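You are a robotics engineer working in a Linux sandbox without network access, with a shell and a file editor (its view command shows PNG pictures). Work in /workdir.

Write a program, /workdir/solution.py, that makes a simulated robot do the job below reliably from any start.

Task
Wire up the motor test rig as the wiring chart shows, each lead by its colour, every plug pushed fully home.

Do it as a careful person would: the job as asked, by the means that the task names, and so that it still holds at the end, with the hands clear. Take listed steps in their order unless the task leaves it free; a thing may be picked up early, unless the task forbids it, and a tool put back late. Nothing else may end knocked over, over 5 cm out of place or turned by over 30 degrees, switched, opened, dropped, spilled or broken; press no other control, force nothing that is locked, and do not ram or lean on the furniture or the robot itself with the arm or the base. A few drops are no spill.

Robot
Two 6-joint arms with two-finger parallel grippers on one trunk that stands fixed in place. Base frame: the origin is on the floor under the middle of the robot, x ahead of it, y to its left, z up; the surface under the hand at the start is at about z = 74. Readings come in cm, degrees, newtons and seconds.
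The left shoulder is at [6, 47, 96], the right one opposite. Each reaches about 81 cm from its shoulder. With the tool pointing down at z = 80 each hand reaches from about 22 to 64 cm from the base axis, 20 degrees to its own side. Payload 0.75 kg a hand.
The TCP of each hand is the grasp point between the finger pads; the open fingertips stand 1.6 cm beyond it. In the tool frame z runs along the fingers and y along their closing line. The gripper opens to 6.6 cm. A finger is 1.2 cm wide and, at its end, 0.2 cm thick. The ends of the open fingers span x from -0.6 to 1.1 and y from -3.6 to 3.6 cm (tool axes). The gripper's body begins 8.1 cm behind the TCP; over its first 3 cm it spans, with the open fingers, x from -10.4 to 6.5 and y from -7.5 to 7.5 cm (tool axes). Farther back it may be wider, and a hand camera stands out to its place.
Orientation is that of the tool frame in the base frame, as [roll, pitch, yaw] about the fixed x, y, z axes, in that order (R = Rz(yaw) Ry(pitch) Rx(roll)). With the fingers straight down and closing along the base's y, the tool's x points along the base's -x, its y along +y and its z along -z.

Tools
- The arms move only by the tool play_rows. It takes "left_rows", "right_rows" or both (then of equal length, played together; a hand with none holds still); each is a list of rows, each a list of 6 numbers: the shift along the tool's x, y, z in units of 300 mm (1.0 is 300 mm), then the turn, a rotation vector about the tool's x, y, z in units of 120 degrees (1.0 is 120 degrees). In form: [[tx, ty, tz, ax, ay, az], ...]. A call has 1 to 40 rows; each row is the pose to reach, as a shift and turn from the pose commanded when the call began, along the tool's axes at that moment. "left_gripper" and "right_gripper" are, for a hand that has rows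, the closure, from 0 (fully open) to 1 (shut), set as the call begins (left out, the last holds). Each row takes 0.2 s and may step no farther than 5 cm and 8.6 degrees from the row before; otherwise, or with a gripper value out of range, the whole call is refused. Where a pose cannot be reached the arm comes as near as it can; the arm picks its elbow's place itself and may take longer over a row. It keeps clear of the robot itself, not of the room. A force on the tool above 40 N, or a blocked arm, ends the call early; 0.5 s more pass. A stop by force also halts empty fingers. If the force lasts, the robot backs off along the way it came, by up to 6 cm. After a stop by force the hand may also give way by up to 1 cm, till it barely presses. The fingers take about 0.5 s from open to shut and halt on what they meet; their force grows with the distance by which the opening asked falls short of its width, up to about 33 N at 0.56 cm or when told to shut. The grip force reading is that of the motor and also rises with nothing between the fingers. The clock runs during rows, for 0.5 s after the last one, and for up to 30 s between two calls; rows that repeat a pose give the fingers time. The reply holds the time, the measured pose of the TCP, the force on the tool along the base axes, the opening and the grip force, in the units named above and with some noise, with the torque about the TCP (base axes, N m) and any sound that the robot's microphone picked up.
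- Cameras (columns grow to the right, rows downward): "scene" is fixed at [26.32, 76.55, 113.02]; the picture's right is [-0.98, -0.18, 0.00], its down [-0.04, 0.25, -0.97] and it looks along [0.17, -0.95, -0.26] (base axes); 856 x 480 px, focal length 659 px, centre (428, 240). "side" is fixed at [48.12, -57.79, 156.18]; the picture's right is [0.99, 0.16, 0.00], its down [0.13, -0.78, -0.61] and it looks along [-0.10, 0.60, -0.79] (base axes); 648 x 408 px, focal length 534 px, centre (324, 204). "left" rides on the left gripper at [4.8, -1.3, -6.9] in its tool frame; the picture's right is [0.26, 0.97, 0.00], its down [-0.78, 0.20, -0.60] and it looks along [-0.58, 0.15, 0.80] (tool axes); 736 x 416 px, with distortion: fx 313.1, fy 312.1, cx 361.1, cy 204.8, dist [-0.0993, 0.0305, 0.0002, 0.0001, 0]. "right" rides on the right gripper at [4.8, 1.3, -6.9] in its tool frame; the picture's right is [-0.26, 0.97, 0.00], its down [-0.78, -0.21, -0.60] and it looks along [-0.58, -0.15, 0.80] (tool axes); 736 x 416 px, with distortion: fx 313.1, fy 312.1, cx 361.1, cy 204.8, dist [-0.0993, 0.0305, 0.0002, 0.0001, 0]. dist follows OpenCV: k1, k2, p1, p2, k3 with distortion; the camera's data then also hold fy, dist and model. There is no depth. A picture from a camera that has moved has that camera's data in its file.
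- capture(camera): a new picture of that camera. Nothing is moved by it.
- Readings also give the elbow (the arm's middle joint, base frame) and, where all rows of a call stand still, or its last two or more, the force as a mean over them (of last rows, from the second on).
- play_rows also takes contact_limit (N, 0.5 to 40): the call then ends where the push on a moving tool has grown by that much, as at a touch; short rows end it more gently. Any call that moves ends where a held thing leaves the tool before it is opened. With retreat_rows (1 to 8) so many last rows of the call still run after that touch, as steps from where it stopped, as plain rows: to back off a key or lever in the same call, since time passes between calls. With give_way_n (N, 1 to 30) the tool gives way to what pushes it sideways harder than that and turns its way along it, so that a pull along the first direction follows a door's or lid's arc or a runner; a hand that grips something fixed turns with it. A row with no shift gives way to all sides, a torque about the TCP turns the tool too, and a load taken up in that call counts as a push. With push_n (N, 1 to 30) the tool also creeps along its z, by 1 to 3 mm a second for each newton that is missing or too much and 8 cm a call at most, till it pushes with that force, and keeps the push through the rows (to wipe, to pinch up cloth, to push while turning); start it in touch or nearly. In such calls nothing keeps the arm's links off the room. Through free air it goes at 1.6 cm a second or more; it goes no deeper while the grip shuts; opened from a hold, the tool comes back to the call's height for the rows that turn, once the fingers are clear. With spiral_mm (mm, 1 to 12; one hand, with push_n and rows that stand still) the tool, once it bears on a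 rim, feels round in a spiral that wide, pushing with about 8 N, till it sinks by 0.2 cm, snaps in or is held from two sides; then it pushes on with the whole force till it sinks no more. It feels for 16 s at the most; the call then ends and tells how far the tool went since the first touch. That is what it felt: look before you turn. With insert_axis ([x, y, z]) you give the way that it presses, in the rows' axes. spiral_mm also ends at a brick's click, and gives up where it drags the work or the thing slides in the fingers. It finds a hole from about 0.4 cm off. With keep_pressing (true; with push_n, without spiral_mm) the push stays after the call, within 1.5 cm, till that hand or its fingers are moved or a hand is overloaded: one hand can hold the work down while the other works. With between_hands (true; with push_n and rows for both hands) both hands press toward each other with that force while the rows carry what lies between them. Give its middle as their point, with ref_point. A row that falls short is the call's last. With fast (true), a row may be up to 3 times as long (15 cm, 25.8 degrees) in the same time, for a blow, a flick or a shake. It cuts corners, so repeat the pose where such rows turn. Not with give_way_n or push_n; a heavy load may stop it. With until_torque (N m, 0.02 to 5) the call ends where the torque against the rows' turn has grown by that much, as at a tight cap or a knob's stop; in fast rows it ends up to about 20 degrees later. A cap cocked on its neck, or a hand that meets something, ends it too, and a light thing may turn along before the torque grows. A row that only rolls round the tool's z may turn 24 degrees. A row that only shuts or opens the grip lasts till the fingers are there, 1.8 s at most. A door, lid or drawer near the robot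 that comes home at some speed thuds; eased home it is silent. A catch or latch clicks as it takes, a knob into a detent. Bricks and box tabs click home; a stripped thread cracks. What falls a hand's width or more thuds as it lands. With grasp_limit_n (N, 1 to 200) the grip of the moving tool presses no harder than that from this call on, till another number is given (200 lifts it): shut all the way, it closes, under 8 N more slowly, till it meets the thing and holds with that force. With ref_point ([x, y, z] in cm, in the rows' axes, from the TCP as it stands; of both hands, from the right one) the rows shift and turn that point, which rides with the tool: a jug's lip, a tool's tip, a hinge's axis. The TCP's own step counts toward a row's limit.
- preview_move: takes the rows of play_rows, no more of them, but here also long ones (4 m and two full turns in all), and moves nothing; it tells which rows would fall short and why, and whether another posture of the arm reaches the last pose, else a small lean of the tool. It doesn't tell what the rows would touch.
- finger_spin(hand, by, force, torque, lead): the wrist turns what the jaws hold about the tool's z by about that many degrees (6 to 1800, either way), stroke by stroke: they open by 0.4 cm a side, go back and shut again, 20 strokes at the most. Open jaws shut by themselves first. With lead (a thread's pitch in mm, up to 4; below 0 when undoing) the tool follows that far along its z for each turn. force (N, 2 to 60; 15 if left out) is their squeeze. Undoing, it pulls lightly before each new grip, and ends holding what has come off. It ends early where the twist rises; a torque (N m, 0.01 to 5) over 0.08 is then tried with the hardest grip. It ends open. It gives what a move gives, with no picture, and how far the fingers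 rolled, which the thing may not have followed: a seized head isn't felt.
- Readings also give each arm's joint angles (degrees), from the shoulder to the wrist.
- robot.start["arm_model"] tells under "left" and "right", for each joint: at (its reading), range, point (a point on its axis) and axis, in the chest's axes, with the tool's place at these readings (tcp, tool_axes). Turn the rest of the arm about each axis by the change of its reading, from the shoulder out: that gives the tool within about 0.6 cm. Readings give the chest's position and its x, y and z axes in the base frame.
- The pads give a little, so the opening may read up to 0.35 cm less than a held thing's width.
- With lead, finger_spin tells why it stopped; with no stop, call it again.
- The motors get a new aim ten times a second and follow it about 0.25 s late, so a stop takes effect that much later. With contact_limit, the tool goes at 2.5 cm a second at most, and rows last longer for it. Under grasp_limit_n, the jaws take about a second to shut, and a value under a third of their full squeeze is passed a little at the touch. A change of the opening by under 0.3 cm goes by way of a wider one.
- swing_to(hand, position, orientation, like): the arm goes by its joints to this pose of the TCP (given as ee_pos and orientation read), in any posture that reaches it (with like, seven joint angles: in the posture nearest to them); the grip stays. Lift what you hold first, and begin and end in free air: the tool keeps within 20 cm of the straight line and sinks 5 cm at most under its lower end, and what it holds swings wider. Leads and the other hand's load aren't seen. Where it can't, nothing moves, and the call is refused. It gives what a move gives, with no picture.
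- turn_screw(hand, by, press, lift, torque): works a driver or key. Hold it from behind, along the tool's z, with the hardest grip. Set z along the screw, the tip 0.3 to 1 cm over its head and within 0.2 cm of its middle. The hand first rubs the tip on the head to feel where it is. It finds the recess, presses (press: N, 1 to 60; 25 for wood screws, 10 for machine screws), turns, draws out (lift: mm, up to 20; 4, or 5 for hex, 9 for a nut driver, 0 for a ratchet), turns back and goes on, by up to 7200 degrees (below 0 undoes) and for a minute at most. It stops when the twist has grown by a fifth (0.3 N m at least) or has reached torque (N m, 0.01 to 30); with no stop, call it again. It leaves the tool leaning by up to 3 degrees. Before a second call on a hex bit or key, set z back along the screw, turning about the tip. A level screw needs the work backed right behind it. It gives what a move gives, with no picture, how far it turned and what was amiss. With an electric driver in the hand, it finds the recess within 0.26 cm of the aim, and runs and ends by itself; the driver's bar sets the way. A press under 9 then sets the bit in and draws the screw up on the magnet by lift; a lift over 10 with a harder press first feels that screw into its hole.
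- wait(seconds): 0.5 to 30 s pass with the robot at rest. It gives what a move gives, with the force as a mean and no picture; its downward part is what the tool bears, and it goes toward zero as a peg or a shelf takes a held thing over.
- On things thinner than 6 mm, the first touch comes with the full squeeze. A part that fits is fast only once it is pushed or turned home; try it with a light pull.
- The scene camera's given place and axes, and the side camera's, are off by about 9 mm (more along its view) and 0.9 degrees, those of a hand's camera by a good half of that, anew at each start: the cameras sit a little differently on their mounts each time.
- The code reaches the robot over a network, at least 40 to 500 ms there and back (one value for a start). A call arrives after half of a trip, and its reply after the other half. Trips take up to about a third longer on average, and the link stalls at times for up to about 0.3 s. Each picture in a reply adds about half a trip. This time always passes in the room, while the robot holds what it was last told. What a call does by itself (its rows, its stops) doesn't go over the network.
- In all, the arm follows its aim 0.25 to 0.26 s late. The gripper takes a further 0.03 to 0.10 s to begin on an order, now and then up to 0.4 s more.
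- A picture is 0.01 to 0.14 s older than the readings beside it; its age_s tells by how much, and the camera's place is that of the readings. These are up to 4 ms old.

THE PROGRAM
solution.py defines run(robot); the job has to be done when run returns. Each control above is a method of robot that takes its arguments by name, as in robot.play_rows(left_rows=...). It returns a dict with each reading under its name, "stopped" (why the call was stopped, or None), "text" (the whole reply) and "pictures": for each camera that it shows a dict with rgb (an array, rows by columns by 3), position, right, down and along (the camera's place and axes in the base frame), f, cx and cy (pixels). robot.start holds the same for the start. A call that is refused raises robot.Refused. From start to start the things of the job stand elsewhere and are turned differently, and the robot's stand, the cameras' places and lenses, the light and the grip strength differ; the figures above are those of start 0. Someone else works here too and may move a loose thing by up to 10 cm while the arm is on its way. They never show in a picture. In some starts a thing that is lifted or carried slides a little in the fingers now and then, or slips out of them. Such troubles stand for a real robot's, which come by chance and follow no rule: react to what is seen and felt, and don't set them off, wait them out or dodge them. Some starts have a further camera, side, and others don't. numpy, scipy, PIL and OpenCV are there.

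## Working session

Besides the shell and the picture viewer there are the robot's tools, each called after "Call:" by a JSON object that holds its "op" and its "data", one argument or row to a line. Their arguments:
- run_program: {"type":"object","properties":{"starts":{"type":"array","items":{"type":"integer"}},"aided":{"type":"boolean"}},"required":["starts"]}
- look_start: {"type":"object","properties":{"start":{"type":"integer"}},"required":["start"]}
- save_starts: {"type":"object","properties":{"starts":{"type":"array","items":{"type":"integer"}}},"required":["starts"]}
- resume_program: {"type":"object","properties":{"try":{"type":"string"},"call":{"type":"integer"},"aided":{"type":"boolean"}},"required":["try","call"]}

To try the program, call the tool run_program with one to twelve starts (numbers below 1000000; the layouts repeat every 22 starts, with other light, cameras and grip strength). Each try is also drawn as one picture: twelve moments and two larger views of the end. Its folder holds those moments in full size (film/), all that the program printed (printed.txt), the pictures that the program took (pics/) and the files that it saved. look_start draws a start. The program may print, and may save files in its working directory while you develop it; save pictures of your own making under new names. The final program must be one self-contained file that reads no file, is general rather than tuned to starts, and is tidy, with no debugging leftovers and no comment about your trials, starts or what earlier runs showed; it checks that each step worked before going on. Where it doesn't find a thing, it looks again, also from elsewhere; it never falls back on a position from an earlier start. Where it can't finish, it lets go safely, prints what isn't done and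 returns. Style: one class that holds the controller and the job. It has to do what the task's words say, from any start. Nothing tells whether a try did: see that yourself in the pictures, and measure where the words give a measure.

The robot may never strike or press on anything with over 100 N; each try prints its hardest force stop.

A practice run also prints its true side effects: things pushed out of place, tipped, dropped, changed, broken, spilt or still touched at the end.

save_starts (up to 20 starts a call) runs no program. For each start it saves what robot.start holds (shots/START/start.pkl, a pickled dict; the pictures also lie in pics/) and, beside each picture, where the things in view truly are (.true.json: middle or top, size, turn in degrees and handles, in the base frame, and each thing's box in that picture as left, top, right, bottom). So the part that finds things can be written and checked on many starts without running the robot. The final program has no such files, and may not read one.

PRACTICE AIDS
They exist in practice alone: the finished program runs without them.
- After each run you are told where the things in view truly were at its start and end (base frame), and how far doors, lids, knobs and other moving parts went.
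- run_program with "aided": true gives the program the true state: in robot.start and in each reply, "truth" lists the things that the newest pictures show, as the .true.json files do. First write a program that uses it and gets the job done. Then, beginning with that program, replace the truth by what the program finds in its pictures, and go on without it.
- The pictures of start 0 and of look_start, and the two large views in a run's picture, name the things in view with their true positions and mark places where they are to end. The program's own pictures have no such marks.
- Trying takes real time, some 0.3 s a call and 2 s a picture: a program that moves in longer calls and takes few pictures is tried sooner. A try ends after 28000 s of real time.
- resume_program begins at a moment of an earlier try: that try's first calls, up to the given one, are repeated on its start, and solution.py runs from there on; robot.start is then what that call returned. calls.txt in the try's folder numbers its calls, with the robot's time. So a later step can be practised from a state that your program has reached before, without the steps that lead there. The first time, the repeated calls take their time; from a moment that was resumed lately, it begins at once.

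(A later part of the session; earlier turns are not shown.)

```bash
cd /workdir; cat dev/p3_chart.py; cat dev/p3_reach.py; cat dev/p4_class.py
```

```text
from p2_plugs import *

# The chart's sheet: its terminals, in the order of the sockets, and the boxes drawn around them.
TERMINALS = (19.73, 15.91, 8.73, 5.25, -0.64, -3.89, -7.18, -10.43, -16.63, -20.15)
TERMINAL_R, BOX_TOP, BOX_BOTTOM = 0.83, 7.26, -1.89
BOXES = ((22.87, 12.70), (10.85, 3.02), (1.29, -12.32), (-14.55, -22.30))
CHART_AT, CHART_LEAN = np.array([23.0, -6.0, 29.0]), 15
TABLE_Z = 74.0


def yellow_patches(view, camera):
    """Sight lines to the largest yellow patches, in the frame that the camera's pose is given in."""
    free = view.colour[view.hidden == 0]
    white = np.median(free[free.mean(1) >= np.median(free.mean(1))], 0)
    mask = ((likeness(view.colour / white, "yellow") > 0.5) & (view.hidden == 0)).astype("u1")
    mask = cv2.morphologyEx(cv2.morphologyEx(mask, cv2.MORPH_OPEN, np.ones((5, 5))), cv2.MORPH_CLOSE, np.ones((15, 15)))
    _, _, stats, middles = cv2.connectedComponentsWithStats(mask)
    order = 1 + np.argsort(-stats[1:, cv2.CC_STAT_AREA])[:3]
    return [camera[:3, :3] @ sight_line(view, middles[k]) for k in order if stats[k, cv2.CC_STAT_AREA] > 300]


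def rig_guesses(view, camera):
    """Poses of the rig, in the base frame, that would put the ammeter's face on a yellow patch."""
    middle, _, top, _ = FACES[1]
    face = np.array([FACE_X, middle, top / 2])
    drop = TABLE_Z + BOARD_HEIGHT + face[2] - camera[2, 3]
    return [frame(at=camera[:3, 3] + line * drop / line[2] - face)
            for line in yellow_patches(view, camera) if line[2] < -0.2]


def chart_outline():
    samples = []
    for y, angle in product(TERMINALS, np.radians(np.linspace(-45, 225, 10))):
        out = np.array([0, np.cos(angle), np.sin(angle)])
        samples.append(((0, y, 0) + TERMINAL_R * out, (0, -out[2], out[1]), out))
    for left, right in BOXES[1:]:
        for y, sign in ((left, 1), (right, -1)):
            samples += straight_edge((0, y, BOX_BOTTOM + 0.6), (0, y, BOX_TOP - 0.6), (0, sign, 0), 14)
        for z, sign in ((BOX_TOP, 1), (BOX_BOTTOM, -1)):
            samples += straight_edge((0, left - 0.6, z), (0, right + 0.6, z), (0, 0, sign), 14)
    return np.array(samples, float)


def chart_colours(view):
    """The sockets that the chart joins with each colour, or None where it is not plainly seen."""
    camera, darkest = inv(view.rig), view.colour.min(2)
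    inked = SimpleNamespace(**{**vars(view), "grey": darkest, "signal": darkest})
    fits = []
    for line in yellow_patches(view, camera):
        patch = camera[:3, 3] + line * (CHART_AT[0] - camera[0, 3]) / max(line[0], 0.1)
        if patch[2] > 15:
            sheet = frame(turn(1, CHART_LEAN), patch) @ shift(0, -np.mean(BOXES[1]), -(BOX_TOP + BOX_BOTTOM) / 2)
            fits.append(search_outline(inked, chart_outline(), view.rig @ sheet, spread((3, 2, 2), (1.5, 4, 4))))
    fit = max(fits, key=lambda fit: fit.matched, default=None)
    if fit is None or fit.matched < 110 or fit.share < 0.6:
        return None
    across, up = grid(*[np.linspace(-0.35, 0.35, 4)] * 2)
    pixels, seen = in_sight(view, carry(fit.pose, np.array([np.c_[0 * up, y + across, up] for y in TERMINALS])))
    gaps = [(0, (a[1] + b[0]) / 2, z) for a, b in zip(BOXES, BOXES[1:]) for z in (-1, 1, 3, 5)]
    paper, paper_seen = in_sight(view, carry(fit.pose, np.array(gaps)))
    if not seen.all() or not paper_seen.any():
        return None
    inks = np.median(sample(view.colour, pixels), 1) / np.median(sample(view.colour, paper)[paper_seen], 0)
    names = list(TINTS) * 2
    likes = np.array([likeness(inks, name) for name in names])
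    rows, terminals = linear_sum_assignment(-likes)
    if likes[rows, terminals].min() < 0.45:
        return None
    return {name: [list(SOCKETS)[k] for row, k in zip(rows, terminals) if names[row] == name] for name in TINTS}
from p2_plugs import *

# Boxes, as lowest and highest corner, that the hands keep clear of: instruments, motor, knobs, wall.
OBSTACLES = [((6.5, 19.9, -2), (16, 34.7, 10.8)), ((6.5, 5.6, -2), (16, 17, 10.8)),
             ((6.5, -17.1, -2), (16, 2.7, 6.9)), ((6.5, -31.9, -2), (16, -20.5, 10.8)),
             ((8.6, -13.5, 0), (14, -2.1, 12.6)), ((5.2, 21.1, 7.6), (7, 26, 9.6)),
             ((5.2, 6.9, 7.6), (7, 8.9, 9.6)), ((5.2, -30.7, 7.6), (7, -28.7, 9.6)),
             ((14, -200, 13), (200, 200, 200))]
STAND = [((-60, -80, 0), (18, 80, 83.3))]  # in the base frame
GRIPPER_BOXES = [((-2.2, -7.5, -10.4), (2.2, 7.5, -7.4)), ((-11.2, -2.3, -13.6), (-3, 2.3, -9)),
                 ((3, -2.4, -9.6), (6.5, 2.4, -6.8)), ((-3.5, -3.5, -23), (3.5, 3.5, -10))]


def box_edges(low, high):
    points = grid(*(np.linspace(a, b, int((b - a) / 2) + 2) for a, b in zip(low, high))).T
    return points[((points == low) | (points == high)).sum(1) >= 2]


def finger_cloud(opening):
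    wedge = FINGER_END + (FINGER_ROOT - FINGER_END) * np.linspace(0, 1.35, 7)[:, None, None]
    knuckle = grid((-2.5, 0, 2.7), (0.7, 2.8), (-4.4, -5.5, -7.4)).T
    return np.vstack([finger_points(np.vstack([*wedge, knuckle]), opening, side) for side in (1, -1)])


def box_gap(clouds, boxes):
    """Least distance from each point cloud to the boxes; below 0 inside them."""
    gaps = []
    for low, high in boxes:
        out = np.maximum(low - clouds, clouds - high)
        gaps.append((norm(np.maximum(out, 0), axis=-1) + np.minimum(out.max(-1), 0)).min(-1))
    return np.min(gaps, 0)


def excess(amount, scale):
    return (np.maximum(amount, 0) / scale) ** 2


def strain(joints):
    """Cost of arm postures: rising toward a straight elbow or wrist, infinite past the limits."""
    _, dip, bend, roll, pitch, spin = np.moveaxis(joints, -1, 0)
    twist = np.maximum(np.abs(roll), np.abs(spin))
    bad = (dip > -7) | (bend < 20) | (bend > 145) | (pitch < 10) | (pitch > 120) | (twist > 168)
    return np.where(bad, np.inf, excess(55 - bend, 15) + excess(38 - bend, 3) + excess(28 - pitch, 8)
                    + excess(18 - pitch, 2) + excess(twist - 150, 8))


def grip(pitch):
    """Pose of the tool in the frame of the plug that it holds, leaning back by pitch."""
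    rot = tool_rotation(0, pitch)
    return frame(rot, np.array([-0.15, 0, 0.1]) - rot @ (0.39, 0, 1.0))


def laying_spots():
    x, y, yaw = grid((-12, -8, -4), np.arange(-28, 29, 4), (-40, 0, 40))
    return frame(turn(2, yaw), np.c_[x, y, 0 * x + BARREL_R])


GRIPPER_BODY = np.vstack([box_edges(*box) for box in GRIPPER_BOXES])
from p3_reach import *
from p3_chart import *

# What each joint trails its command by through friction, and the least turn worth reversing for.
JOINT_LAG = np.array([0.14, 1.15, 0.47, 0.18, 0.24, 0.14])
JOINT_STEP = np.array([0.04, 0.12, 0.15, 0.12, 0.12, 0.2])
JOINT_PLAY = np.array([0.04, 0.04, 0.04, 0.12, 0.12, 0.12])
JOINT_SAG = np.array([0, 0.03, 0, 0, 0, 0])  # degrees for each cm that the wrist stands out
JOINT_STIFFNESS = np.array([4.0, 3.5, 6.0, 1.1, 3.5, 3.0])  # N m a degree

UNKNOWNS = {"rig": np.s_[0:6], ("left", "joints"): np.s_[6:12], ("left", "mount"): np.s_[12:18],
            ("right", "joints"): np.s_[18:24], ("right", "mount"): np.s_[24:30]}
PRIOR_SIGMA = np.r_[4, 4, 1, np.radians([0.05, 0.05, 5]),
                    np.tile(np.r_[1.0, 0.5, 0.5, 2.5, 2.5, 2.5, 0.35, 0.35, 0.55, np.radians([0.4] * 3)], 2)]

# Places of the hands in the base frame: x, y outward, z, yaw inward and pitch. The first is for resting.
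LOOKOUTS = [(28, 36, 105, 46, 44), (27, 20, 104, 20, 40), (28, 42, 104, 15, 40), (27, 8, 104, 35, 30)]
PICK_OPENING, RELEASE_OPENING = 2.5, 2.2
HOME_DEPTH, LEAST_DEPTH = 1.77, 1.52
PLUG_SCORE = 0.6
HOVER, STAND_OFF = 5.0, 5.0
GRIP_PITCHES = (21, 27, 33, 39)
RELAY_COST = 12.0
AIM_OFFSETS = [(0, 0), (0, 0), (0, -0.25), (0, 0.25), (0.25, 0), (-0.25, 0)]
ROW_UNITS = np.r_[[30.0] * 3, [np.radians(120)] * 3]


def sag(joints):
    return JOINT_SAG * (UPPER_ARM * np.cos(np.radians(joints[1])) + FOREARM * np.cos(np.radians(joints[1] + joints[2])))


class Wiring:
    """Finds the rig, reads its chart and plugs in the leads, one hand at a time."""

    def __init__(self, robot):
        self.robot = robot
        self.reading = robot.start
        self.command = {hand: self.joints(hand) for hand in HANDS}
        self.way = {hand: np.zeros(6) for hand in HANDS}
        self.resting = set()
        self.rig_guess = np.eye(4)
        self.errors = np.zeros(len(PRIOR_SIGMA))
        self.covariance = np.diag(PRIOR_SIGMA ** 2)
        self.sightings = []
        self.residual = {hand: np.eye(4) for hand in HANDS}
        self.white = {}
        self.chart = {}
        self.plugged = {}
        self.loose = {colour: [] for colour in TINTS}
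        self.held = None
        self.focus = np.eye(4)

    # ------------------------------------------------------------------------------ calibration

    def joints(self, hand):
        rot = Rotation.from_euler("xyz", self.reading[f"{hand}_orientation"], degrees=True).as_matrix()
        return inverse(hand, frame(rot, self.reading[f"{hand}_ee_pos"]))

    def opening(self, hand):
        return self.reading[f"{hand}_grip_width"]

    def rig(self):
        return self.rig_guess @ twist_to_pose(self.errors[UNKNOWNS["rig"]])

    def mount(self, hand):
        return nominal_mount(hand) @ twist_to_pose(self.errors[UNKNOWNS[hand, "mount"]])

    def tool_at(self, hand, joints):
        """Where the tool truly is, in the rig frame, at these joint readings."""
        return self.residual[hand] @ inv(self.rig()) @ forward(hand, joints + self.errors[UNKNOWNS[hand, "joints"]])

    def tool(self, hand):
        return self.tool_at(hand, self.joints(hand))

    def joints_for(self, hand, tool):
        """Joint readings at which the tool truly is at a pose in the rig frame."""
        return inverse(hand, self.rig() @ inv(self.residual[hand]) @ tool) - self.errors[UNKNOWNS[hand, "joints"]]

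    def predict(self, hand, joints):
        """Pose of the rig (of the fingers, without joints) in a hand's camera.

        Also gives its slopes against the unknowns and the scatter of single pictures.
        """
        slopes = np.zeros((6, len(self.errors)))
        if joints is None:
            slopes[:, UNKNOWNS[hand, "mount"]] = -adjoint(self.mount(hand))
            return inv(self.mount(hand)), slopes, spread(0.02, 0.15)
        joints, to_rig = joints + self.errors[UNKNOWNS[hand, "joints"]], inv(self.rig())
        tool, twists = to_rig @ forward(hand, joints), adjoint(to_rig) @ joint_twists(hand, joints)
        camera = tool @ self.mount(hand)
        slopes[:, UNKNOWNS["rig"]] = np.eye(6)
        slopes[:, UNKNOWNS[hand, "joints"]] = -twists
        slopes[:, UNKNOWNS[hand, "mount"]] = -adjoint(camera)
        scatter = twists * JOINT_PLAY ** 2 @ twists.T + adjoint(tool) @ spread(0.04, 0.08) @ adjoint(tool).T
        return inv(camera), slopes, scatter

    def calibrate(self, hand, joints, fit):
        """Add a sighting, and fit the rig's place, the joints' offsets and the cameras' mounts to all."""
        self.sightings.append((hand, joints, fit))
        for tolerance in (200, 40, 20):
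            normal, pull = np.diag(PRIOR_SIGMA ** -2), -self.errors / PRIOR_SIGMA ** 2
            for *seen_from, sighting in self.sightings:
                pose, slopes, scatter = self.predict(*seen_from)
                weight = np.linalg.solve(np.eye(6) + sighting.information @ scatter, sighting.information)
                misfit = pose_to_twist(inv(pose) @ sighting.pose)
                if sighting is not fit or tolerance < 200:
                    weight = weight / (1 + misfit @ weight @ misfit / tolerance)
                normal = normal + slopes.T @ weight @ slopes
                pull = pull + slopes.T @ weight @ misfit
            self.covariance = inv(normal)
            self.errors = self.errors + self.covariance @ pull

    def match(self, view, hand, joints, outline):
        prior, slopes, scatter = self.predict(hand, joints)
        return search_outline(view, outline, prior, slopes @ self.covariance @ slopes.T + scatter)

    def learn_mount(self, view, hand):
        fit = self.match(view, hand, None, finger_outline(hand, self.opening(hand)))
        if fit.share > 0.7:
            self.calibrate(hand, None, fit)

    # ------------------------------------------------------------------------------------ sight

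    def capture(self, hand):
        """A new picture of a hand's camera, with the fingers and what they hold masked."""
        view = make_view(self.robot.capture(camera=hand)["pictures"][hand])
        if self.held is None and self.opening(hand) > 2 and self.mount_is_unsure(hand):
            self.learn_mount(view, hand)
        solids = [carry(inv(self.mount(hand)), solid) for solid in finger_solids(self.opening(hand))]
        view.fingers = {side: cover(view, pair, 2) for side, pair in ((1, solids[:2]), (-1, solids[2:]))}
        view.hidden = view.fingers[1] | view.fingers[-1]
        return view

    def mount_is_unsure(self, hand):
        return sum(seen_by == hand and joints is None for seen_by, joints, _ in self.sightings) < 6

    def look(self, hand, view=None):
        """A picture placed against the rig's edges: view.rig is the rig's pose in the camera."""
        view, joints = view or self.capture(hand), self.joints(hand)
        fingers = view.hidden
        plugs = [self.predict(hand, joints)[0] @ at_socket(*seated) for seated in self.plugged.items()]
        plugs += [inv(self.mount(hand)) @ self.held.pose] if self.held else []
        view.hidden = fingers | cover(view, [carry(plug, plug_solid()) for plug in plugs], 3)
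        fit = self.match(view, hand, joints, RIG_OUTLINE)
        view.hidden, view.matched = fingers, fit.matched if fit.share > 0.5 and fit.matched >= 25 else 0
        if view.matched:
            self.calibrate(hand, joints, fit)
        expected = self.predict(hand, joints)[0]
        view.rig = fit.pose if view.matched else expected
        self.residual[hand] = inv(view.rig) @ expected
        self.white[hand] = view.white = board_colour(view, self.white.get(hand))
        return view

    def look_at(self, target, distance, yaw, pitch, hands=HANDS, opening=FULL_OPENING):
        """Look at a point from about that far and that way, in the half of the picture that is free."""
        turns, tips, nearer = grid(np.arange(-75, 76, 15), np.arange(-15, 16, 5), (1.0, 0.85, 1.15))
        rot = tool_rotation(yaw + turns, pitch + tips)
        options = []
        for hand in hands:
            aim = carry(nominal_mount(hand), np.outer(distance * nearer, unit(np.array([0, -0.3, 1]))))
            tools = frame(rot, target - np.einsum("nij,nj->ni", rot, aim))
            costs = self.cost(hand, tools, opening, 3.5) + excess(5 - tools[:, 2, 3], 1)
            costs += (turns / 25) ** 2 + (tips / 8) ** 2 + ((nearer - 1) / 0.15) ** 2
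            options.append((costs.min() + (hand in self.resting), hand, tools[costs.argmin()]))
        cost, hand, tool = min(options, key=lambda option: option[0])
        if not np.isfinite(cost):
            return None
        self.travel(hand, tool, opening)
        return self.look(hand)

    # ----------------------------------------------------------------------------------- motion

    def clearance(self, tools, opening):
        """Least gap between the gripper, at each of these poses, and its surroundings."""
        boxes = OBSTACLES + [((2.5, SOCKETS[socket] - 0.6, 3.3), (7, SOCKETS[socket] + 0.6, 4.5))
                             for socket in self.plugged]
        body, fingers = carry(tools, GRIPPER_BODY), carry(tools, finger_cloud(opening))
        return np.min([box_gap(body, boxes) - 0.5, box_gap(carry(self.rig(), body), STAND) - 0.5,
                       box_gap(fingers, boxes), box_gap(carry(self.rig(), fingers), STAND),
                       body[..., 2].min(-1) - 1.8], 0)

    def cost(self, hand, tools, opening, room=1.0):
        """How unfit tool poses are, by the arm's posture and by the room around the gripper."""
        costs = strain(self.joints_for(hand, tools))
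        reachable = np.isfinite(costs)
        gaps = self.clearance(tools[reachable], opening) / room
        costs[reachable] += np.where(gaps < 0.25, np.inf, excess(1 - gaps, 0.5))
        return costs

    def paced(self, hand, path, pace):
        """Joint waypoints cut into steps of at most pace cm and a like turn."""
        steps = []
        for start, end in zip([self.joints(hand)] + path, path):
            poses = forward(hand, np.linspace(start, end, 7))
            twists = np.array([pose_to_twist(step) for step in inv(poses[:-1]) @ poses[1:]])
            size = 6 * max(norm(twists[:, :3], axis=1).max() / pace,
                           np.degrees(norm(twists[:, 3:], axis=1).max()) / min(3 * pace, 6.0))
            count = int(max(size, np.abs(end - start).max() / 10)) + 1
            steps += list(np.linspace(start, end, count + 1)[1:])
        return steps

    def lead(self, hand, steps):
        """Commands that make the joints, which trail by their friction, pass through the steps."""
        at, way, commands = self.joints(hand), self.way[hand], []
        lag = self.command[hand] - at + sag(at)
        for joints in steps:
            new_way = np.where(np.abs(joints - at) > JOINT_STEP, np.sign(joints - at), way)
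            lag, way = lag + (new_way - way) * JOINT_LAG, new_way
            at = np.where((joints - at) * way > 0, joints, at)
            commands.append(at + lag - sag(at))
        self.way[hand] = way
        return commands

    def play(self, hand, commands, opening=None):
        """Send joint commands as rows; raises where the arm is stopped or the held plug is lost."""
        self.resting.discard(hand)
        options = {} if opening is None else {f"{hand}_gripper": float(1 - opening / FULL_OPENING)}
        rows = list(self.bridged(hand, commands))
        for first in range(0, len(rows), 40):
            steps = inv(forward(hand, self.command[hand])) @ forward(hand, np.array(rows[first:first + 40]))
            options[f"{hand}_rows"] = [(pose_to_twist(step) / ROW_UNITS).tolist() for step in steps]
            self.reading = self.robot.play_rows(**options)
            self.command[hand] = rows[first:first + 40][-1]
            if self.held and self.opening(hand) < 0.6:
                self.held = None
                problem = "the plug slipped out of the fingers"
            else:
                problem = self.reading["stopped"]
            if self.reading["stopped"]:
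                self.command[hand], self.way[hand] = self.joints(hand), np.zeros(6)
            if problem:
                raise RuntimeError(problem)

    def bridged(self, hand, commands):
        """The commands, with rows put in where one would step too far."""
        for start, end in zip([self.command[hand]] + commands, commands):
            step = pose_to_twist(inv(forward(hand, start)) @ forward(hand, end))
            count = int(max(norm(step[:3]) / 4.7, np.degrees(norm(step[3:])) / 8.0)) + 1
            yield from np.linspace(start, end, count + 1)[1:]

    def move(self, hand, path, pace, opening=None):
        commands = self.lead(hand, self.paced(hand, path, pace))
        self.play(hand, commands + commands[-1:], opening)

    def glide(self, hand, tool, pace=0.6, opening=None):
        self.move(hand, [self.joints_for(hand, tool)], pace, opening)

    def travel(self, hand, tool, opening=None):
        """Go to a far pose by the lowest way that keeps clear, after sending the other hand to rest."""
        for other in set(HANDS) - {hand} - self.resting:
            self.rest(other)
        self.move(hand, self.route(hand, tool, max(opening or 0, self.opening(hand))),
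                  2.5 if self.held else 3.5, opening)

    def route(self, hand, goal, opening):
        here, options = self.tool(hand), []
        raised = [shift(-back, 0, up) for back, up in ((0, 2), (2, 4), (5, 7), (8, 12))]
        for vias in [[]] + [vias for lift in raised for vias in ([lift @ here], [lift @ goal],
                                                                [lift @ here, lift @ goal])]:
            path = [self.joints_for(hand, tool) for tool in vias + [goal]]
            if not np.isfinite([strain(joints) for joints in path[:-1]]).all():
                continue
            legs = [np.linspace(start, end, 12) for start, end in zip([self.joints(hand)] + path, path)]
            tools = self.tool_at(hand, np.vstack(legs))
            gaps = np.minimum(self.clearance(tools, opening), carry(tools, finger_cloud(opening))[..., 2].min(1) - 1)
            if self.held:
                gaps = np.minimum(gaps, box_gap(carry(tools @ self.held.pose, np.array([[PIN_END, 0, 0]])), OBSTACLES) - 1)
            gone = np.r_[0, np.cumsum(norm(np.diff(tools[:, :3, 3], axis=0), axis=1))]
            wanted = np.minimum(2.5, np.minimum(gaps[0] + 0.3 * gone, gaps[-1] + 0.3 * (gone[-1] - gone)))
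            options.append((max((wanted - gaps).max(), 0.2), path))
            if options[-1][0] <= 0.2:
                break
        return min(options, key=lambda option: option[0])[1]

    def lookout(self, hand, number):
        x, y, z, yaw, pitch = LOOKOUTS[number]
        return frame(tool_rotation(-SIDE[hand] * yaw, pitch), (x, SIDE[hand] * y, z))

    def rest(self, hand):
        goal = self.tool_at(hand, inverse(hand, self.lookout(hand, 0)))
        self.move(hand, self.route(hand, goal, self.opening(hand)), 3.5)
        self.resting.add(hand)

    def set_fingers(self, hand, opening):
        self.play(hand, [self.command[hand]] * 3, opening)

    # ---------------------------------------------------------------------------- getting ready

    def find_rig(self):
        """Find the rig by the ammeter's yellow face, from one lookout after another."""
        for hand in HANDS:
            self.learn_mount(make_view(self.robot.start["pictures"][hand]), hand)
        for number in range(len(LOOKOUTS)):
            for hand in HANDS:
                self.move(hand, [inverse(hand, self.lookout(hand, number))], 3.5)
                view, joints = self.capture(hand), self.joints(hand)
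                camera, fits = forward(hand, joints) @ self.mount(hand), []
                for self.rig_guess in rig_guesses(view, camera):
                    fit = self.match(view, hand, joints, RIG_OUTLINE)
                    fits.append((fit.matched * (fit.share > 0.6), self.rig_guess))
                matched, self.rig_guess = max(fits, key=lambda fit: fit[0], default=(0, self.rig_guess))
                if matched > 150 and self.look(hand, view).matched:
                    return
                self.move(hand, [inverse(hand, self.lookout(hand, 0))], 3.5)
        raise RuntimeError("the rig was not found")

    def learn_arm(self, hand):
        """Look at the rig from several postures, nearer each time, to learn how the arm truly stands."""
        side, good = SIDE[hand], 0
        for y, distance, yaw, pitch in ((14, 36, -25, 25), (12, 28, 0, 10), (20, 22, 10, 25), (4, 22, -55, 25),
                                        (14, 30, -10, 20), (20, 30, -30, 15), (8, 26, -30, 20)):
            view = self.look_at((2, side * y, 0), distance, side * yaw, pitch, [hand])
            good += view is not None and view.matched > 80
            if good == 4:
                return
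        raise RuntimeError(f"the {hand} camera does not make out the rig")
```

```bash
cd /workdir; cat dev/p5_job.py
```

```text
    def read_chart(self):
        for aside, distance, yaw in ((0, 42, 0), (10, 46, -20), (-10, 46, 20), (0, 36, 25), (0, 50, -30)):
            view = self.look_at(CHART_AT + (0, aside, 0), distance, yaw, 56)
            self.chart = view and chart_colours(view) or {}
            if self.chart:
                return
        raise RuntimeError("the chart could not be read")

    # ------------------------------------------------------------------------------ loose plugs

    def note_plugs(self, view, colour):
        """Bring the list of a colour's loose plugs up to date; gives those that the picture shows."""
        count = len(set(self.chart[colour]) - set(self.plugged))
        seated = [carry(view.rig @ at_socket(*plug), plug_solid()) for plug in self.plugged.items()]
        view = SimpleNamespace(**{**vars(view), "hidden": view.hidden | cover(view, seated, 2)})
        found = [plug.pose for plug in find_plugs(view, colour) if plug.whole and plug.score > PLUG_SCORE][:count]
        unseen = [pose for pose in self.loose[colour] if all(apart(pose, new) > 2 for new in found)
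                  and not (in_sight(view, carry(view.rig @ pose, plug_solid()))[1].all()
                           and apart(pose, inv(view.rig)) < 25)]
        self.loose[colour] = (found + unseen)[:count]
        return found

    def forget(self, colour, plug):
        self.loose[colour] = [pose for pose in self.loose[colour] if apart(pose, plug) > 1]

    def survey(self, colours, x, y, distance, yaw=0):
        view = self.look_at((x, y, 0), distance, yaw, 8)
        for colour in colours if view else ():
            self.note_plugs(view, colour)

    def locate(self, colour):
        """The loose plug of a colour that lies nearest the instruments; searches where none is known."""
        wide = [(-7, y, 27, 0) for y in range(-27, 28, 9)]
        close = [(x, y, 19, yaw) for y in range(-30, 31, 12) for x, yaw in ((0, 0), (-11, -np.sign(y) * 50))]
        for spots in (wide, close):
            for spot in sorted(spots, key=lambda spot: norm(spot[:2] - self.focus[:2, 3])):
                if self.loose[colour]:
                    return max(self.loose[colour], key=lambda pose: pose[0, 3])
                self.survey([colour], *spot)
        raise RuntimeError(f"no loose {colour} plug was found")

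    # ------------------------------------------------------------------------------- planning

    def best_grasp(self, hand, plug, tool):
        """Cost and pose, in the plug's frame, of the best way to take a lying plug in that grip."""
        skew, roll = grid(np.arange(-20, 21, 5), np.arange(-20, 21, 5))
        grasps = frame(turn(2, skew) @ turn(0, roll)) @ tool
        costs = self.cost(hand, plug @ grasps, PICK_OPENING) + (skew / 9) ** 2 + (roll / 11) ** 2
        costs += strain(self.joints_for(hand, plug @ grasps @ shift(z=-HOVER))) / 2
        return costs.min(), grasps[costs.argmin()]

    def best_roll(self, hand, socket, tool):
        """Cost and roll about the pin of the best way to push a plug home in that grip."""
        rolls = np.arange(-45.0, 46, 5)
        home, start = (at_socket(socket, depth, rolls) @ tool for depth in (HOME_DEPTH, -STAND_OFF))
        costs = self.cost(hand, home, RELEASE_OPENING - 0.4) + strain(self.joints_for(hand, start))
        costs += (rolls / 25) ** 2 + excess(60 - self.joints_for(hand, home)[:, 2], 12)
        return costs.min(), rolls[costs.argmin()]

    def spot_costs(self, hand, spots, tool, plug):
        """Cost of laying a plug, which comes from a given pose, at each spot, or of taking it there."""
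        others = [pose for poses in self.loose.values() for pose in poses if pose is not plug]
        costs = self.cost(hand, spots @ tool, PICK_OPENING) + strain(self.joints_for(hand, shift(z=HOVER) @ spots @ tool))
        for other in others:
            costs += excess(7 - norm(spots[:, :3, 3] - other[:3, 3], axis=1), 1)
        return costs + (norm(spots[:, :3, 3] - plug[:3, 3], axis=1) / 18) ** 2

    def plan(self, plug, socket):
        """Hand, grasp and grip for a plug, and a spot to lay it at where it can't go in directly."""
        ways = [(hand, grip(pitch), ((pitch - 27) / 7) ** 2) for hand, pitch in product(HANDS, GRIP_PITCHES)]
        grasps = [self.best_grasp(hand, plug, tool) for hand, tool, _ in ways]
        pushes = [self.best_roll(hand, socket, tool)[0] + dislike for hand, tool, dislike in ways]
        options = [(cost + push, hand, grasp, tool, None)
                   for (hand, tool, _), (cost, grasp), push in zip(ways, grasps, pushes)]
        if min(option[0] for option in options) > RELAY_COST:
            spots = laying_spots()
            costs = [self.spot_costs(hand, spots, tool, plug) for hand, tool, _ in ways]
            onward = np.min([cost + push for cost, push in zip(costs, pushes)], 0)
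            for (hand, tool, dislike), (cost, grasp), laying in zip(ways, grasps, costs):
                totals = RELAY_COST + cost + (dislike + laying) / 2 + onward
                options.append((totals.min(), hand, grasp, tool, spots[totals.argmin()]))
        cost, *plan = min(options, key=lambda option: option[0])
        if not np.isfinite(cost):
            raise RuntimeError("the plug lies out of reach")
        return plan

    # ------------------------------------------------------------------------------- handling

    def pick(self, hand, colour, plug, grasp, tool):
        """Go down on a lying plug, looking at it twice on the way, and lift it."""
        self.focus = plug
        self.travel(hand, plug @ grasp @ shift(z=-HOVER), PICK_OPENING)
        self.forget(colour, plug)
        plug = next((pose for pose in self.note_plugs(self.look(hand), colour) if alike(pose, plug)), None)
        if plug is None:
            raise RuntimeError("the plug is not where it was")
        self.forget(colour, plug)
        self.approach(hand, plug @ grasp, (3.3, 1.9))
        seen = fit_lying(tinted(self.look(hand), colour), plug)
        if seen.score < 0.5 or not alike(seen.pose, plug):
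            raise RuntimeError("the plug is not between the fingers")
        self.approach(hand, seen.pose @ grasp, (0.8, 0))
        self.take(hand, colour, seen.pose, tool)
        self.glide(hand, shift(z=HOVER) @ self.tool(hand), 1.5)
        self.check_held(hand)

    def approach(self, hand, goal, distances):
        """Close in on a pose along the fingers, setting the aim right at each of these distances."""
        for distance in distances:
            self.glide(hand, goal @ shift(z=-distance), 0.8)
        if apart(self.tool(hand), goal @ shift(z=-distance)) > 0.25:
            self.glide(hand, goal @ shift(z=-distance))

    def take(self, hand, colour, plug, tool):
        """Shut the fingers on a plug; it comes to lie between them, about as in the grip that is meant."""
        along, _, up = (tool @ inv(self.tool(hand)) @ plug)[:3, 3]
        self.set_fingers(hand, 0)
        if not 0.8 < self.opening(hand) < 1.3:
            raise RuntimeError("the fingers did not close on a plug")
        self.held = SimpleNamespace(hand=hand, colour=colour, pose=inv(tool) @ shift(along, 0, up))

    def check_held(self, hand):
        """Look how the plug now sits in the fingers, and where the hand is."""
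        view = self.look(hand)
        if self.held.colour != "black":
            view.hidden = view.fingers[-SIDE[hand]]
        pose, score = find_held(view, self.held.colour, inv(self.mount(hand)) @ self.held.pose)
        if score < 0.5:
            raise RuntimeError("the plug is not seen to sit well in the fingers")
        self.held.pose = self.mount(hand) @ pose

    def lay_down(self, hand, spot=None):
        """Put the held plug on the board, at a given spot or at a free one nearby."""
        tool, colour = inv(self.held.pose), self.held.colour
        if spot is None:
            spots = laying_spots()
            spot = spots[self.spot_costs(hand, spots, tool, self.tool(hand) @ self.held.pose).argmin()]
        fingertips = carry(spot @ tool, finger_cloud(self.opening(hand)))[:, 2].min()
        goal = shift(z=max(0.15 - fingertips, 0.1)) @ spot @ tool
        self.travel(hand, shift(z=HOVER) @ goal)
        self.look(hand)
        for height in (2.5, 1.0, 0):
            self.glide(hand, shift(z=height) @ goal, 0.8)
        self.focus, self.loose[colour] = spot, [spot] + self.loose[colour][:1]
        self.note_plugs(self.let_go(hand), colour)

    def let_go(self, hand):
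        """Open the fingers, draw back along them and look."""
        self.held = None
        self.set_fingers(hand, RELEASE_OPENING)
        self.glide(hand, self.tool(hand) @ shift(z=-HOVER), 0.9)
        return self.look(hand)

    # ------------------------------------------------------------------------------- plugging

    def pin(self, hand, socket):
        """The held pin's tip against a socket's mouth: depth, to the left and up."""
        return carry(self.tool(hand) @ self.held.pose, np.array([PIN_END, 0, 0])) - (FACE_X, SOCKETS[socket], SOCKET_Z)

    def insert(self, hand, socket):
        """Bring the pin before the socket and push it in; after a miss, aim a little to one side."""
        stand_off = STAND_OFF
        for aside in AIM_OFFSETS:
            cost, roll = self.best_roll(hand, socket, inv(self.held.pose))
            if not np.isfinite(cost):
                break
            mouth = shift(0, *aside) @ at_socket(socket, 0, roll)
            self.travel(hand, shift(-stand_off) @ mouth @ inv(self.held.pose))
            for depths in ((-3.2, -2.1), (-1.4, -0.9), (-0.4,)):
                if depths[0] > -stand_off:
                    self.check_held(hand)
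                    self.advance(hand, mouth, depths)
            slack = self.slack(hand)
            if norm(self.pin(hand, socket)[1:] - aside) < 0.22:
                self.advance(hand, mouth, (0.1, 0.65))
            if self.pin(hand, socket)[0] > 0.4:
                self.advance(hand, shift(0, *self.pin(hand, socket)[1:]) @ at_socket(socket, 0, roll), (1.0,))
                return self.press_home(hand, socket, slack)
            stand_off = 2.2
            self.advance(hand, mouth, (-stand_off,))
        raise RuntimeError(f"the plug did not go into {socket}")

    def advance(self, hand, mouth, depths):
        for depth in depths:
            self.glide(hand, shift(depth) @ mouth @ inv(self.held.pose))

    def slack(self, hand):
        """How far the commands lie from the joints when these bear neither load nor friction."""
        return self.command[hand] - self.joints(hand) - self.way[hand] * JOINT_LAG

    def press_home(self, hand, socket, slack):
        """Press harder and harder until the plug snaps home, then let go and look how it sits.

        The hand twists about the pin as it presses, so that the wrist does the moving: the
        friction of the large joints would read as force and stop the arm.
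        """
        start, first = self.tool(hand) @ self.held.pose, self.pin(hand, socket)[0]

        def joints(ahead, twist):
            return self.joints_for(hand, shift(ahead) @ start @ frame(turn(0, twist * ahead)) @ inv(self.held.pose))

        twists = np.arange(-6.0, 6.1, 0.5)
        _, dips, bends = (joints(1, twists) - joints(0, 0)).T[:3]
        twist = twists[np.argmin(excess(dips, 0.3) + excess(-bends, 0.8) + (twists / 6) ** 2)]
        snapped, depth = False, first
        for newtons in (10, 16, 21, 26, 30, 33):
            goal = joints(min(depth + 0.35, HOME_DEPTH + 0.2) - first, twist)
            command = goal + slack + self.give(hand, goal, newtons)
            pressed = self.attempt(self.play, hand, [(self.command[hand] + command) / 2] + [command] * 3)
            if not self.held:
                raise RuntimeError("the plug was lost")
            snapped, depth = "snap" in str(self.reading.get("heard")), self.pin(hand, socket)[0]
            if snapped or not pressed or depth > HOME_DEPTH + 0.6:
                break
        self.play(hand, [self.joints(hand) + slack * pressed] * 3)
        self.way[hand] = np.zeros(6)
        self.plugged[socket] = HOME_DEPTH if snapped else first
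        self.inspect(socket, self.let_go(hand))

    def give(self, hand, joints, newtons):
        """By how much the soft joints give way when the pin presses with that force."""
        twists = np.degrees(joint_twists(hand, joints))
        pin = carry(forward(hand, joints) @ self.held.pose, np.array([PIN_END, 0, 0]))
        levers = (twists[:3].T + np.cross(twists[3:].T, pin)) @ self.rig()[:3, 0] / 100
        return newtons * levers / JOINT_STIFFNESS

    def colour_of(self, socket):
        return next(colour for colour, sockets in self.chart.items() if socket in sockets)

    def inspect(self, socket, view):
        """Measure how deep a socket's plug sits, in this picture or else in new ones; gives the last."""
        plug = at_socket(socket, HOME_DEPTH)
        for yaw in (0, -35, 35, None):
            if view and view.matched and apart(plug, inv(view.rig)) < 26:
                depth, score = find_seated(view, self.colour_of(socket), socket)
                if score > PLUG_SCORE:
                    self.plugged[socket] = depth
                    return view
            if yaw is not None:
                view = self.look_at(plug[:3, 3], 18, yaw, 12)
        print(f"No plug is seen in {socket}.")
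        self.focus = plug
        del self.plugged[socket]
        return view

    def push_again(self, socket):
        """Take hold of a plug that sticks in its socket but is not home, and press it in."""
        tools = [(hand, grip(pitch)) for hand, pitch in product(HANDS, GRIP_PITCHES[1:])]
        cost, roll, hand, tool = min((self.best_roll(hand, socket, tool) + (hand, tool) for hand, tool in tools),
                                     key=lambda option: option[0])
        if not np.isfinite(cost):
            raise RuntimeError(f"{socket} is out of reach")
        plug = at_socket(socket, self.plugged[socket], roll)
        self.travel(hand, plug @ tool @ shift(z=-HOVER), RELEASE_OPENING)
        for distances in ((3.3, 1.9), (0.8, 0)):
            self.look(hand)
            self.approach(hand, plug @ tool, distances)
        slack = self.slack(hand)
        self.take(hand, self.colour_of(socket), plug, tool)
        self.press_home(hand, socket, slack)

    # -------------------------------------------------------------------------------- the job

    def connect(self, colour):
        """Take one plug of a lead to a socket, or to a spot from where it can go there."""
        plug = self.locate(colour)
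        socket = min(set(self.chart[colour]) - set(self.plugged), key=lambda socket: SOCKETS[socket] * plug[1, 0])
        hand, grasp, tool, spot = self.plan(plug, socket)
        self.pick(hand, colour, plug, grasp, tool)
        if spot is None:
            self.insert(hand, socket)
        else:
            self.lay_down(hand, spot)

    def attempt(self, step, *arguments):
        """Take a step, and tell whether it went through."""
        try:
            step(*arguments)
            return True
        except (RuntimeError, self.robot.Refused) as problem:
            print(f"Setback: {problem}")
            return False

    def free_hands(self):
        """After a failed step: lay down what is held, and lift the hands off the work."""
        for hand in set(HANDS) - self.resting:
            if self.held:
                if (self.tool(hand) @ self.held.pose)[0, 3] + PIN_END > FACE_X - 1.5:
                    self.glide(hand, shift(-3.5) @ self.tool(hand))
                self.lay_down(hand)
            elif self.opening(hand) < 2 or self.tool(hand)[2, 3] < HOVER:
                self.focus = self.tool(hand)
                self.let_go(hand)

    def undone(self, sockets=SOCKETS):
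        return [socket for socket in sockets if self.plugged.get(socket, 0) < LEAST_DEPTH]

    def wire(self, colour):
        for _ in range(10):
            undone = self.undone(self.chart[colour])
            if not undone:
                return
            short = [socket for socket in undone if socket in self.plugged]
            if not (self.attempt(self.push_again, short[0]) if short else self.attempt(self.connect, colour)):
                any(self.attempt(self.free_hands) for _ in range(3))

    def prepare(self):
        self.find_rig()
        for hand in HANDS:
            self.learn_arm(hand)
        self.read_chart()
        self.survey(TINTS, -7, 0, 28)

    def urgency(self, colour):
        """Leads go first that lie near the instruments and, once in, stay clear of the middle."""
        inward = max([pose[0, 3] for pose in self.loose[colour]], default=BOARD_FRONT)
        return inward + abs(np.mean([SOCKETS[socket] for socket in self.chart[colour]])) / 10

    def check_sockets(self):
        view = None
        for socket in [socket for socket in SOCKETS if socket in self.plugged]:
            view = self.inspect(socket, view)

    def work(self):
        if self.attempt(self.prepare):
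            for _ in range(3):
                for colour in sorted(TINTS, key=self.urgency, reverse=True):
                    self.wire(colour)
                if self.attempt(self.check_sockets) and not self.undone():
                    break
            any(self.attempt(self.free_hands) for _ in range(3))
            for hand in set(HANDS) - self.resting:
                self.attempt(self.rest, hand)
        undone = self.undone()
        print(f"Not done: no plug is home in {', '.join(undone)}." if undone else "All ten plugs are home.")
```

```bash
cd /workdir; cat dev/wrap.py; cat dev/show.py; cat dev/build.py; cut -c1-260 runs/013_start0/debug.txt; tail -8 runs/013_start0/calls.txt | cut -c1-300
```

```text
"""Development wrapper: logs calls, pictures and perception results."""
import sys; sys.path.insert(0,'/workdir/dev')
import sol, pickle, time, traceback, copy
from sol import *
np.set_printoptions(precision=2, suppress=True, linewidth=220)
def pack(r):
    r=dict(r); r['pictures']={k:{**p,'rgb':cv2.imencode('.png',p['rgb'],[16,1])[1]} for k,p in r.get('pictures',{}).items()}; return r
def unpack(r):
    r=dict(r); r['pictures']={k:{**p,'rgb':cv2.imdecode(p['rgb'],1)} for k,p in r.get('pictures',{}).items()}; return r
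class Tap:
    def __init__(s,robot,out): s.r=robot; s.start=robot.start; s.Refused=robot.Refused; s.log=[]; s.truth=robot.start.get('truth') or []; s.out=out; s.cap=None
    def __getattr__(s,n):
        def f(**kw):
            r=getattr(s.r,n)(**kw); s.log.append((n,kw,pack(r)))
            if n=='capture':
                s.cap=len(s.log)-1
                if r.get('truth'): s.truth=r['truth']
            elif r.get('stopped') or r.get('heard'): s.out('   >>',r.get('stopped'),r.get('heard'))
            return r
        return f
class Replay:
    Refused=ValueError
    def __init__(s,D): s.start=unpack(D['start']); s.it=iter([l for l in D['log'] if l])
    def __getattr__(s,n):
        def f(**kw):
            m,_,r=next(s.it); assert m==n,(m,n); return unpack(r)
        return f
def debug(robot,job=lambda w:w.work(),save=True,cls=None,snap=None,limit=600):
    F=open('debug.txt','w') if save else sys.stdout; P=[]; t0=time.time()
    def out(*a): print(f'[{len(tap.log)}]',*a,file=F,flush=True)
    tap=Tap(robot,out); G=None
    for x in tap.truth:
        if 'rig' in x['name']: G=frame(turn(2,x['yaw']+90),x['centre'][:2]+[75.4])@shift(y=-.23)
    def true_plugs(c): return [carry(inv(G),np.array(x['centre'])) for x in tap.truth if x['name']==c+' plug'] if G is not None else []
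    def miss(c,pose):
        p=carry(pose,np.array([.5,0,0])); T=true_plugs(c)
        return min((p-t for t in T),key=norm) if T else None
    def spy(name,show):
        g=getattr(sol,name); g=getattr(g,'raw',g)
        def f(view,*a):
            r=g(view,*a); P.append(dict(fn=name,cap=tap.cap,rig=getattr(view,'rig',None),hidden=cv2.imencode('.png',view.hidden)[1],white=getattr(view,'white',None),args=a,res=r,true={c:true_plugs(c) for c in TINTS}))
            out('  ',name,*show(view,r,*a)); return r
        f.raw=g; setattr(sol,name,f)
    R=lambda x:round(float(x),2)
    spy('find_plugs',lambda v,r,c:[c]+[f'{p.pose[:2,3]} {heading(p.pose):.0f} s{p.score:.2f}{"" if p.whole else " part"} e{miss(c,p.pose)}' for p in r if p.score>.45])
    def held(v,r,c,e):
        d=pose_to_twist(inv(e)@r[0]); return [c,'s',R(r[1]),'moved',d[[0,1,2]],R(np.degrees(d[4])),'e',miss(c,inv(v.rig)@r[0]),'tilt',R(-np.degrees(np.arcsin((inv(v.rig)@r[0])[2,0]))),[90-t['tilt'] for t in tap.truth if t['name']==c+' plug' and G is not None and norm(carry(inv(G),np.array(t['centre']))-(inv(v.rig)@r[0])[:3,3])<2.5]]
    spy('find_held',held)
    spy('find_seated',lambda v,r,c,s:[c,s,'depth',R(r[0]),'s',R(r[1]),'true',[t for t in true_plugs(c) if abs(t[1]-SOCKETS[s])<1.5 and t[2]>2]])
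    spy('chart_colours',lambda v,r:[r])
    spy('rig_guesses',lambda v,r,c:[[g[:2,3] for g in r],'true',None if G is None else G[:2,3]])
    class W(cls or Wiring):
        def look(s,hand,view=None):
            v=super().look(hand,view); e=pose_to_twist(inv(s.tool(hand))@inv(s.residual[hand])@s.tool(hand))
            out(' look',hand,v.matched,'at',s.tool(hand)[:3,3],'res',e[:3],np.degrees(e[3:]))
            P.append(dict(fn='look',cap=tap.cap,rig=v.rig,hand=hand,matched=v.matched,mount=s.mount(hand),opening=s.opening(hand))); return v
        def glide(s,hand,tool,*a,**k):
            super().glide(hand,tool,*a,**k); (s.sock and s.held) or out(' glide',tool[:3,3],'err',s.tool(hand)[:3,3]-tool[:3,3])
        def travel(s,hand,tool,*a,**k):
            super().travel(hand,tool,*a,**k); out(' travel',hand,tool[:3,3],'err',s.tool(hand)[:3,3]-tool[:3,3],'q',s.joints(hand).round())
        def route(s,hand,goal,op):
            p=super().route(hand,goal,op)
            if len(p)>1: out('  via',[s.tool_at(hand,q)[:3,3].round(1) for q in p[:-1]])
            return p
        def plan(s,plug,socket):
            r=super().plan(plug,socket); e=Rotation.from_matrix((r[1]@inv(r[2]))[:3,:3]).as_euler('ZXY',degrees=True)
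            out('PLAN',socket,r[0],'from',plug[:2,3],round(heading(plug)),'pitch',round(np.degrees(np.arcsin(r[2][0,2]))),'skew,roll',e[:2].round(),'spot',None if r[3] is None else (r[3][:2,3],round(heading(r[3])))); return r
        def advance(s,hand,mouth,depths):
            s.sock=min(SOCKETS,key=lambda k:abs(SOCKETS[k]-mouth[1,3]))
            if depths[0]<0: s.F0=np.array(s.reading[hand+'_wrist_force'])
            try: super().advance(hand,mouth,depths)
            finally: s.sock=None
        def press_home(s,hand,socket,slack):
            s.sock=socket; s.F0=np.zeros(3); out(' PRESS',socket,'from',s.pin(hand,socket),'q',s.joints(hand).round(1),'slack',slack)
            try: super().press_home(hand,socket,slack)
            finally: s.sock=None
        def attempt(s,step,*a):
            def f(*a):
                try: step(*a)
                except Exception as e: out('SETBACK',step.__name__,repr(e)[:150]); raise
            return super().attempt(f,*a)
        def push_again(s,socket): out('AGAIN',socket); super().push_again(socket)
        sock=None
        def play(s,hand,commands,opening=None):
            q0=s.joints(hand)
            try: super().play(hand,commands,opening)
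            finally:
                if s.sock and s.held: out('   pin',s.pin(hand,s.sock),'dF',(np.array(s.reading[hand+'_wrist_force'])-s.F0)@s.rig()[:3,:3],'|F|',R(norm(s.reading[hand+'_wrist_force'])),'dq',s.joints(hand)-q0)
        def set_fingers(s,hand,op):
            super().set_fingers(hand,op); out(' fingers',s.opening(hand),s.reading[hand+'_gripper_force'])
    STATES={}
    def snapshot(s):
        STATES[len(tap.log)]={k:(list(v) if k=='sightings' else copy.deepcopy(v)) for k,v in s.__dict__.items() if k not in('robot','reading','sock','F0')}
    def prepare(s):
        if not snap: Wiring.prepare(s)
    def connect(s,*a):
        snapshot(s)
        if sum(1 for l in tap.log if l)>limit: raise SystemError('limit')
        return Wiring.connect(s,*a)
    play0=W.play
    def play(s,*a,**k):
        snapshot(s); play0(s,*a,**k)
    W.prepare=prepare; W.connect=connect; W.play=play; W.out=staticmethod(out)
    w=W.__new__(W)
    if snap:
        run,n=snap.split(':'); G,S=pickle.load(open(f'/workdir/runs/{run}/states.pkl','rb')); w.__init__(tap) if 'left_ee_pos' in robot.start else None
        w.robot=tap; w.reading=robot.start; w.__dict__.update(S[int(n)]); w.plugged=dict(w.plugged); tap.log+=[None]*int(n)
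        if 'left_ee_pos' not in robot.start:
            w.reading=[l[2] for l in pickle.load(open(f'/workdir/runs/{run}/log.pkl','rb'))['log'][:int(n)] if l and l[0]!='capture'][-1]
    else: w.__init__(tap)
    try: job(w)
    except SystemError: pass
    except Exception: traceback.print_exc(file=F); print(traceback.format_exc()[-600:])
    finally:
        out('rig',pose_to_twist(inv(G)@w.rig())*[1,1,1,57.3,57.3,57.3] if G is not None else w.rig()[:3,3],[w.errors[UNKNOWNS[h,'joints']] for h in HANDS])
        print('calls',len(tap.log),'clock',w.reading['clock'],'real',round(time.time()-t0))
        if save: pickle.dump((G,STATES),open('states.pkl','wb'))
        if save: pickle.dump(dict(start=pack(tap.start),log=tap.log,P=P,G=G),open('log.pkl','wb'))
    return w
"""show.py run cap... : draws the perception results of these captures (log index as printed)."""
import sys; sys.path.insert(0,'/workdir/dev')
from wrap import *
from mont import mont
def load(run): return pickle.load(open(f'/workdir/runs/{run}/log.pkl','rb'))
def pic(D,cap): return list(unpack(D['log'][cap][2])['pictures'].values())[0]
def view_of(D,e):
    v=make_view(pic(D,e['cap'])); v.rig=e['rig']; v.hidden=cv2.imdecode(e['hidden'],0); v.white=e['white']; return v
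def bgr(p,g=.7): return (255*(p['rgb']/255.)**g).astype('u1')[...,::-1].copy()
def dots(im,px,col,k=1):
    for p in px: cv2.circle(im,tuple(int(x) for x in (p*k+(k-1)/2)*16),10 if k==1 else 20,col,-1,cv2.LINE_AA,4)
def draw_plug(im,v,P,col=(255,0,255),k=1):
    dots(im,project(v,carry(P,plug_outline(P)[:,0])),col,k); dots(im,project(v,carry(P,np.linspace((2.3,0,0),(3.1,0,0),3))),(0,0,255),k)
def draw(D,cap,k=1,crop=None):
    p=pic(D,cap); v=make_view(p); im=cv2.resize(bgr(p),None,fx=k,fy=k,interpolation=cv2.INTER_CUBIC)
    for e in D['P']:
        if e['cap']!=cap: continue
        if e['fn']=='look':
            px,_,ok=project_outline(v,e['rig'],RIG_OUTLINE); dots(im,px[ok],(0,255,0),k)
        if e['fn']=='find_plugs':
            for r in e['res']:
                if r.score>.35: draw_plug(im,v,e['rig']@r.pose,k=k)
        if e['fn']=='find_held': draw_plug(im,v,e['res'][0],k=k)
        if e['fn']=='find_seated': draw_plug(im,v,e['rig']@at_socket(e['args'][1],e['res'][0]),k=k)
    im=im[::-1,::-1].copy()
    if crop: im=im[crop[1]*k:crop[3]*k,crop[0]*k:crop[2]*k].copy()
    cv2.putText(im,str(cap+1),(5,18),0,.6,(0,255,255),2); return im
if __name__=='__main__':
    D=load(sys.argv[1]); a=sys.argv[2:]
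    if a[0]=='z': cv2.imwrite('/workdir/v/a.jpg',mont([draw(D,int(c)-1,3,(285,170,445,340)) for c in a[1:]],3))
    else: cv2.imwrite('/workdir/v/a.jpg',mont([draw(D,int(c)-1) for c in a],2))
import re
parts=[open(f'/workdir/dev/{n}.py').read() for n in ('p1_geometry','p2_plugs','p3_chart','p3_reach','p4_class','p5_job')]
s=parts[0]
for p in parts[1:5]: s+='\n'+re.sub(r'from p\w+ import \*\n','',p)
s+=parts[5]+'\n\ndef run(robot):\n    Wiring(robot).work()\n'
open('/workdir/dev/sol.py','w').write(s)
[78]    pin [1.77 0.01 0.02] dF [ 22.75   4.15 -11.14] |F| 25.67 dq [-0.05  0.    0.21  1.39  0.03 -1.43]
[79]    pin [ 1.54  0.04 -0.08] dF [16.47  2.31 -7.13] |F| 18.1 dq [ 0.18 -0.16  0.16 -1.53 -0.2   1.41]
[80]    pin [ 1.29  0.05 -0.12] dF [ 9.19  0.96 -1.52] |F| 9.36 dq [-0.15 -0.15  0.35 -0.18  0.36 -0.44]
[81]    pin [ 1.05  0.1  -0.2 ] dF [13.91 -1.41  0.28] |F| 13.98 dq [ 0.02 -0.12  0.53  1.04  0.04 -1.06]
[81] rig [-0.39 -0.56 -0.07 -0.   -0.09 -0.38] [array([ 0.83, -0.14,  0.12, -3.92, -0.46, -0.86]), array([-0.39,  0.44, -0.05, -0.23,  1.79,  1.02])]
74 132.3 s play_rows
75 133.7 s play_rows
76 135.1 s play_rows
77 136.3 s play_rows
78 137.6 s play_rows
79 138.8 s play_rows
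80 140.0 s play_rows
81 141.2 s play_rows
```

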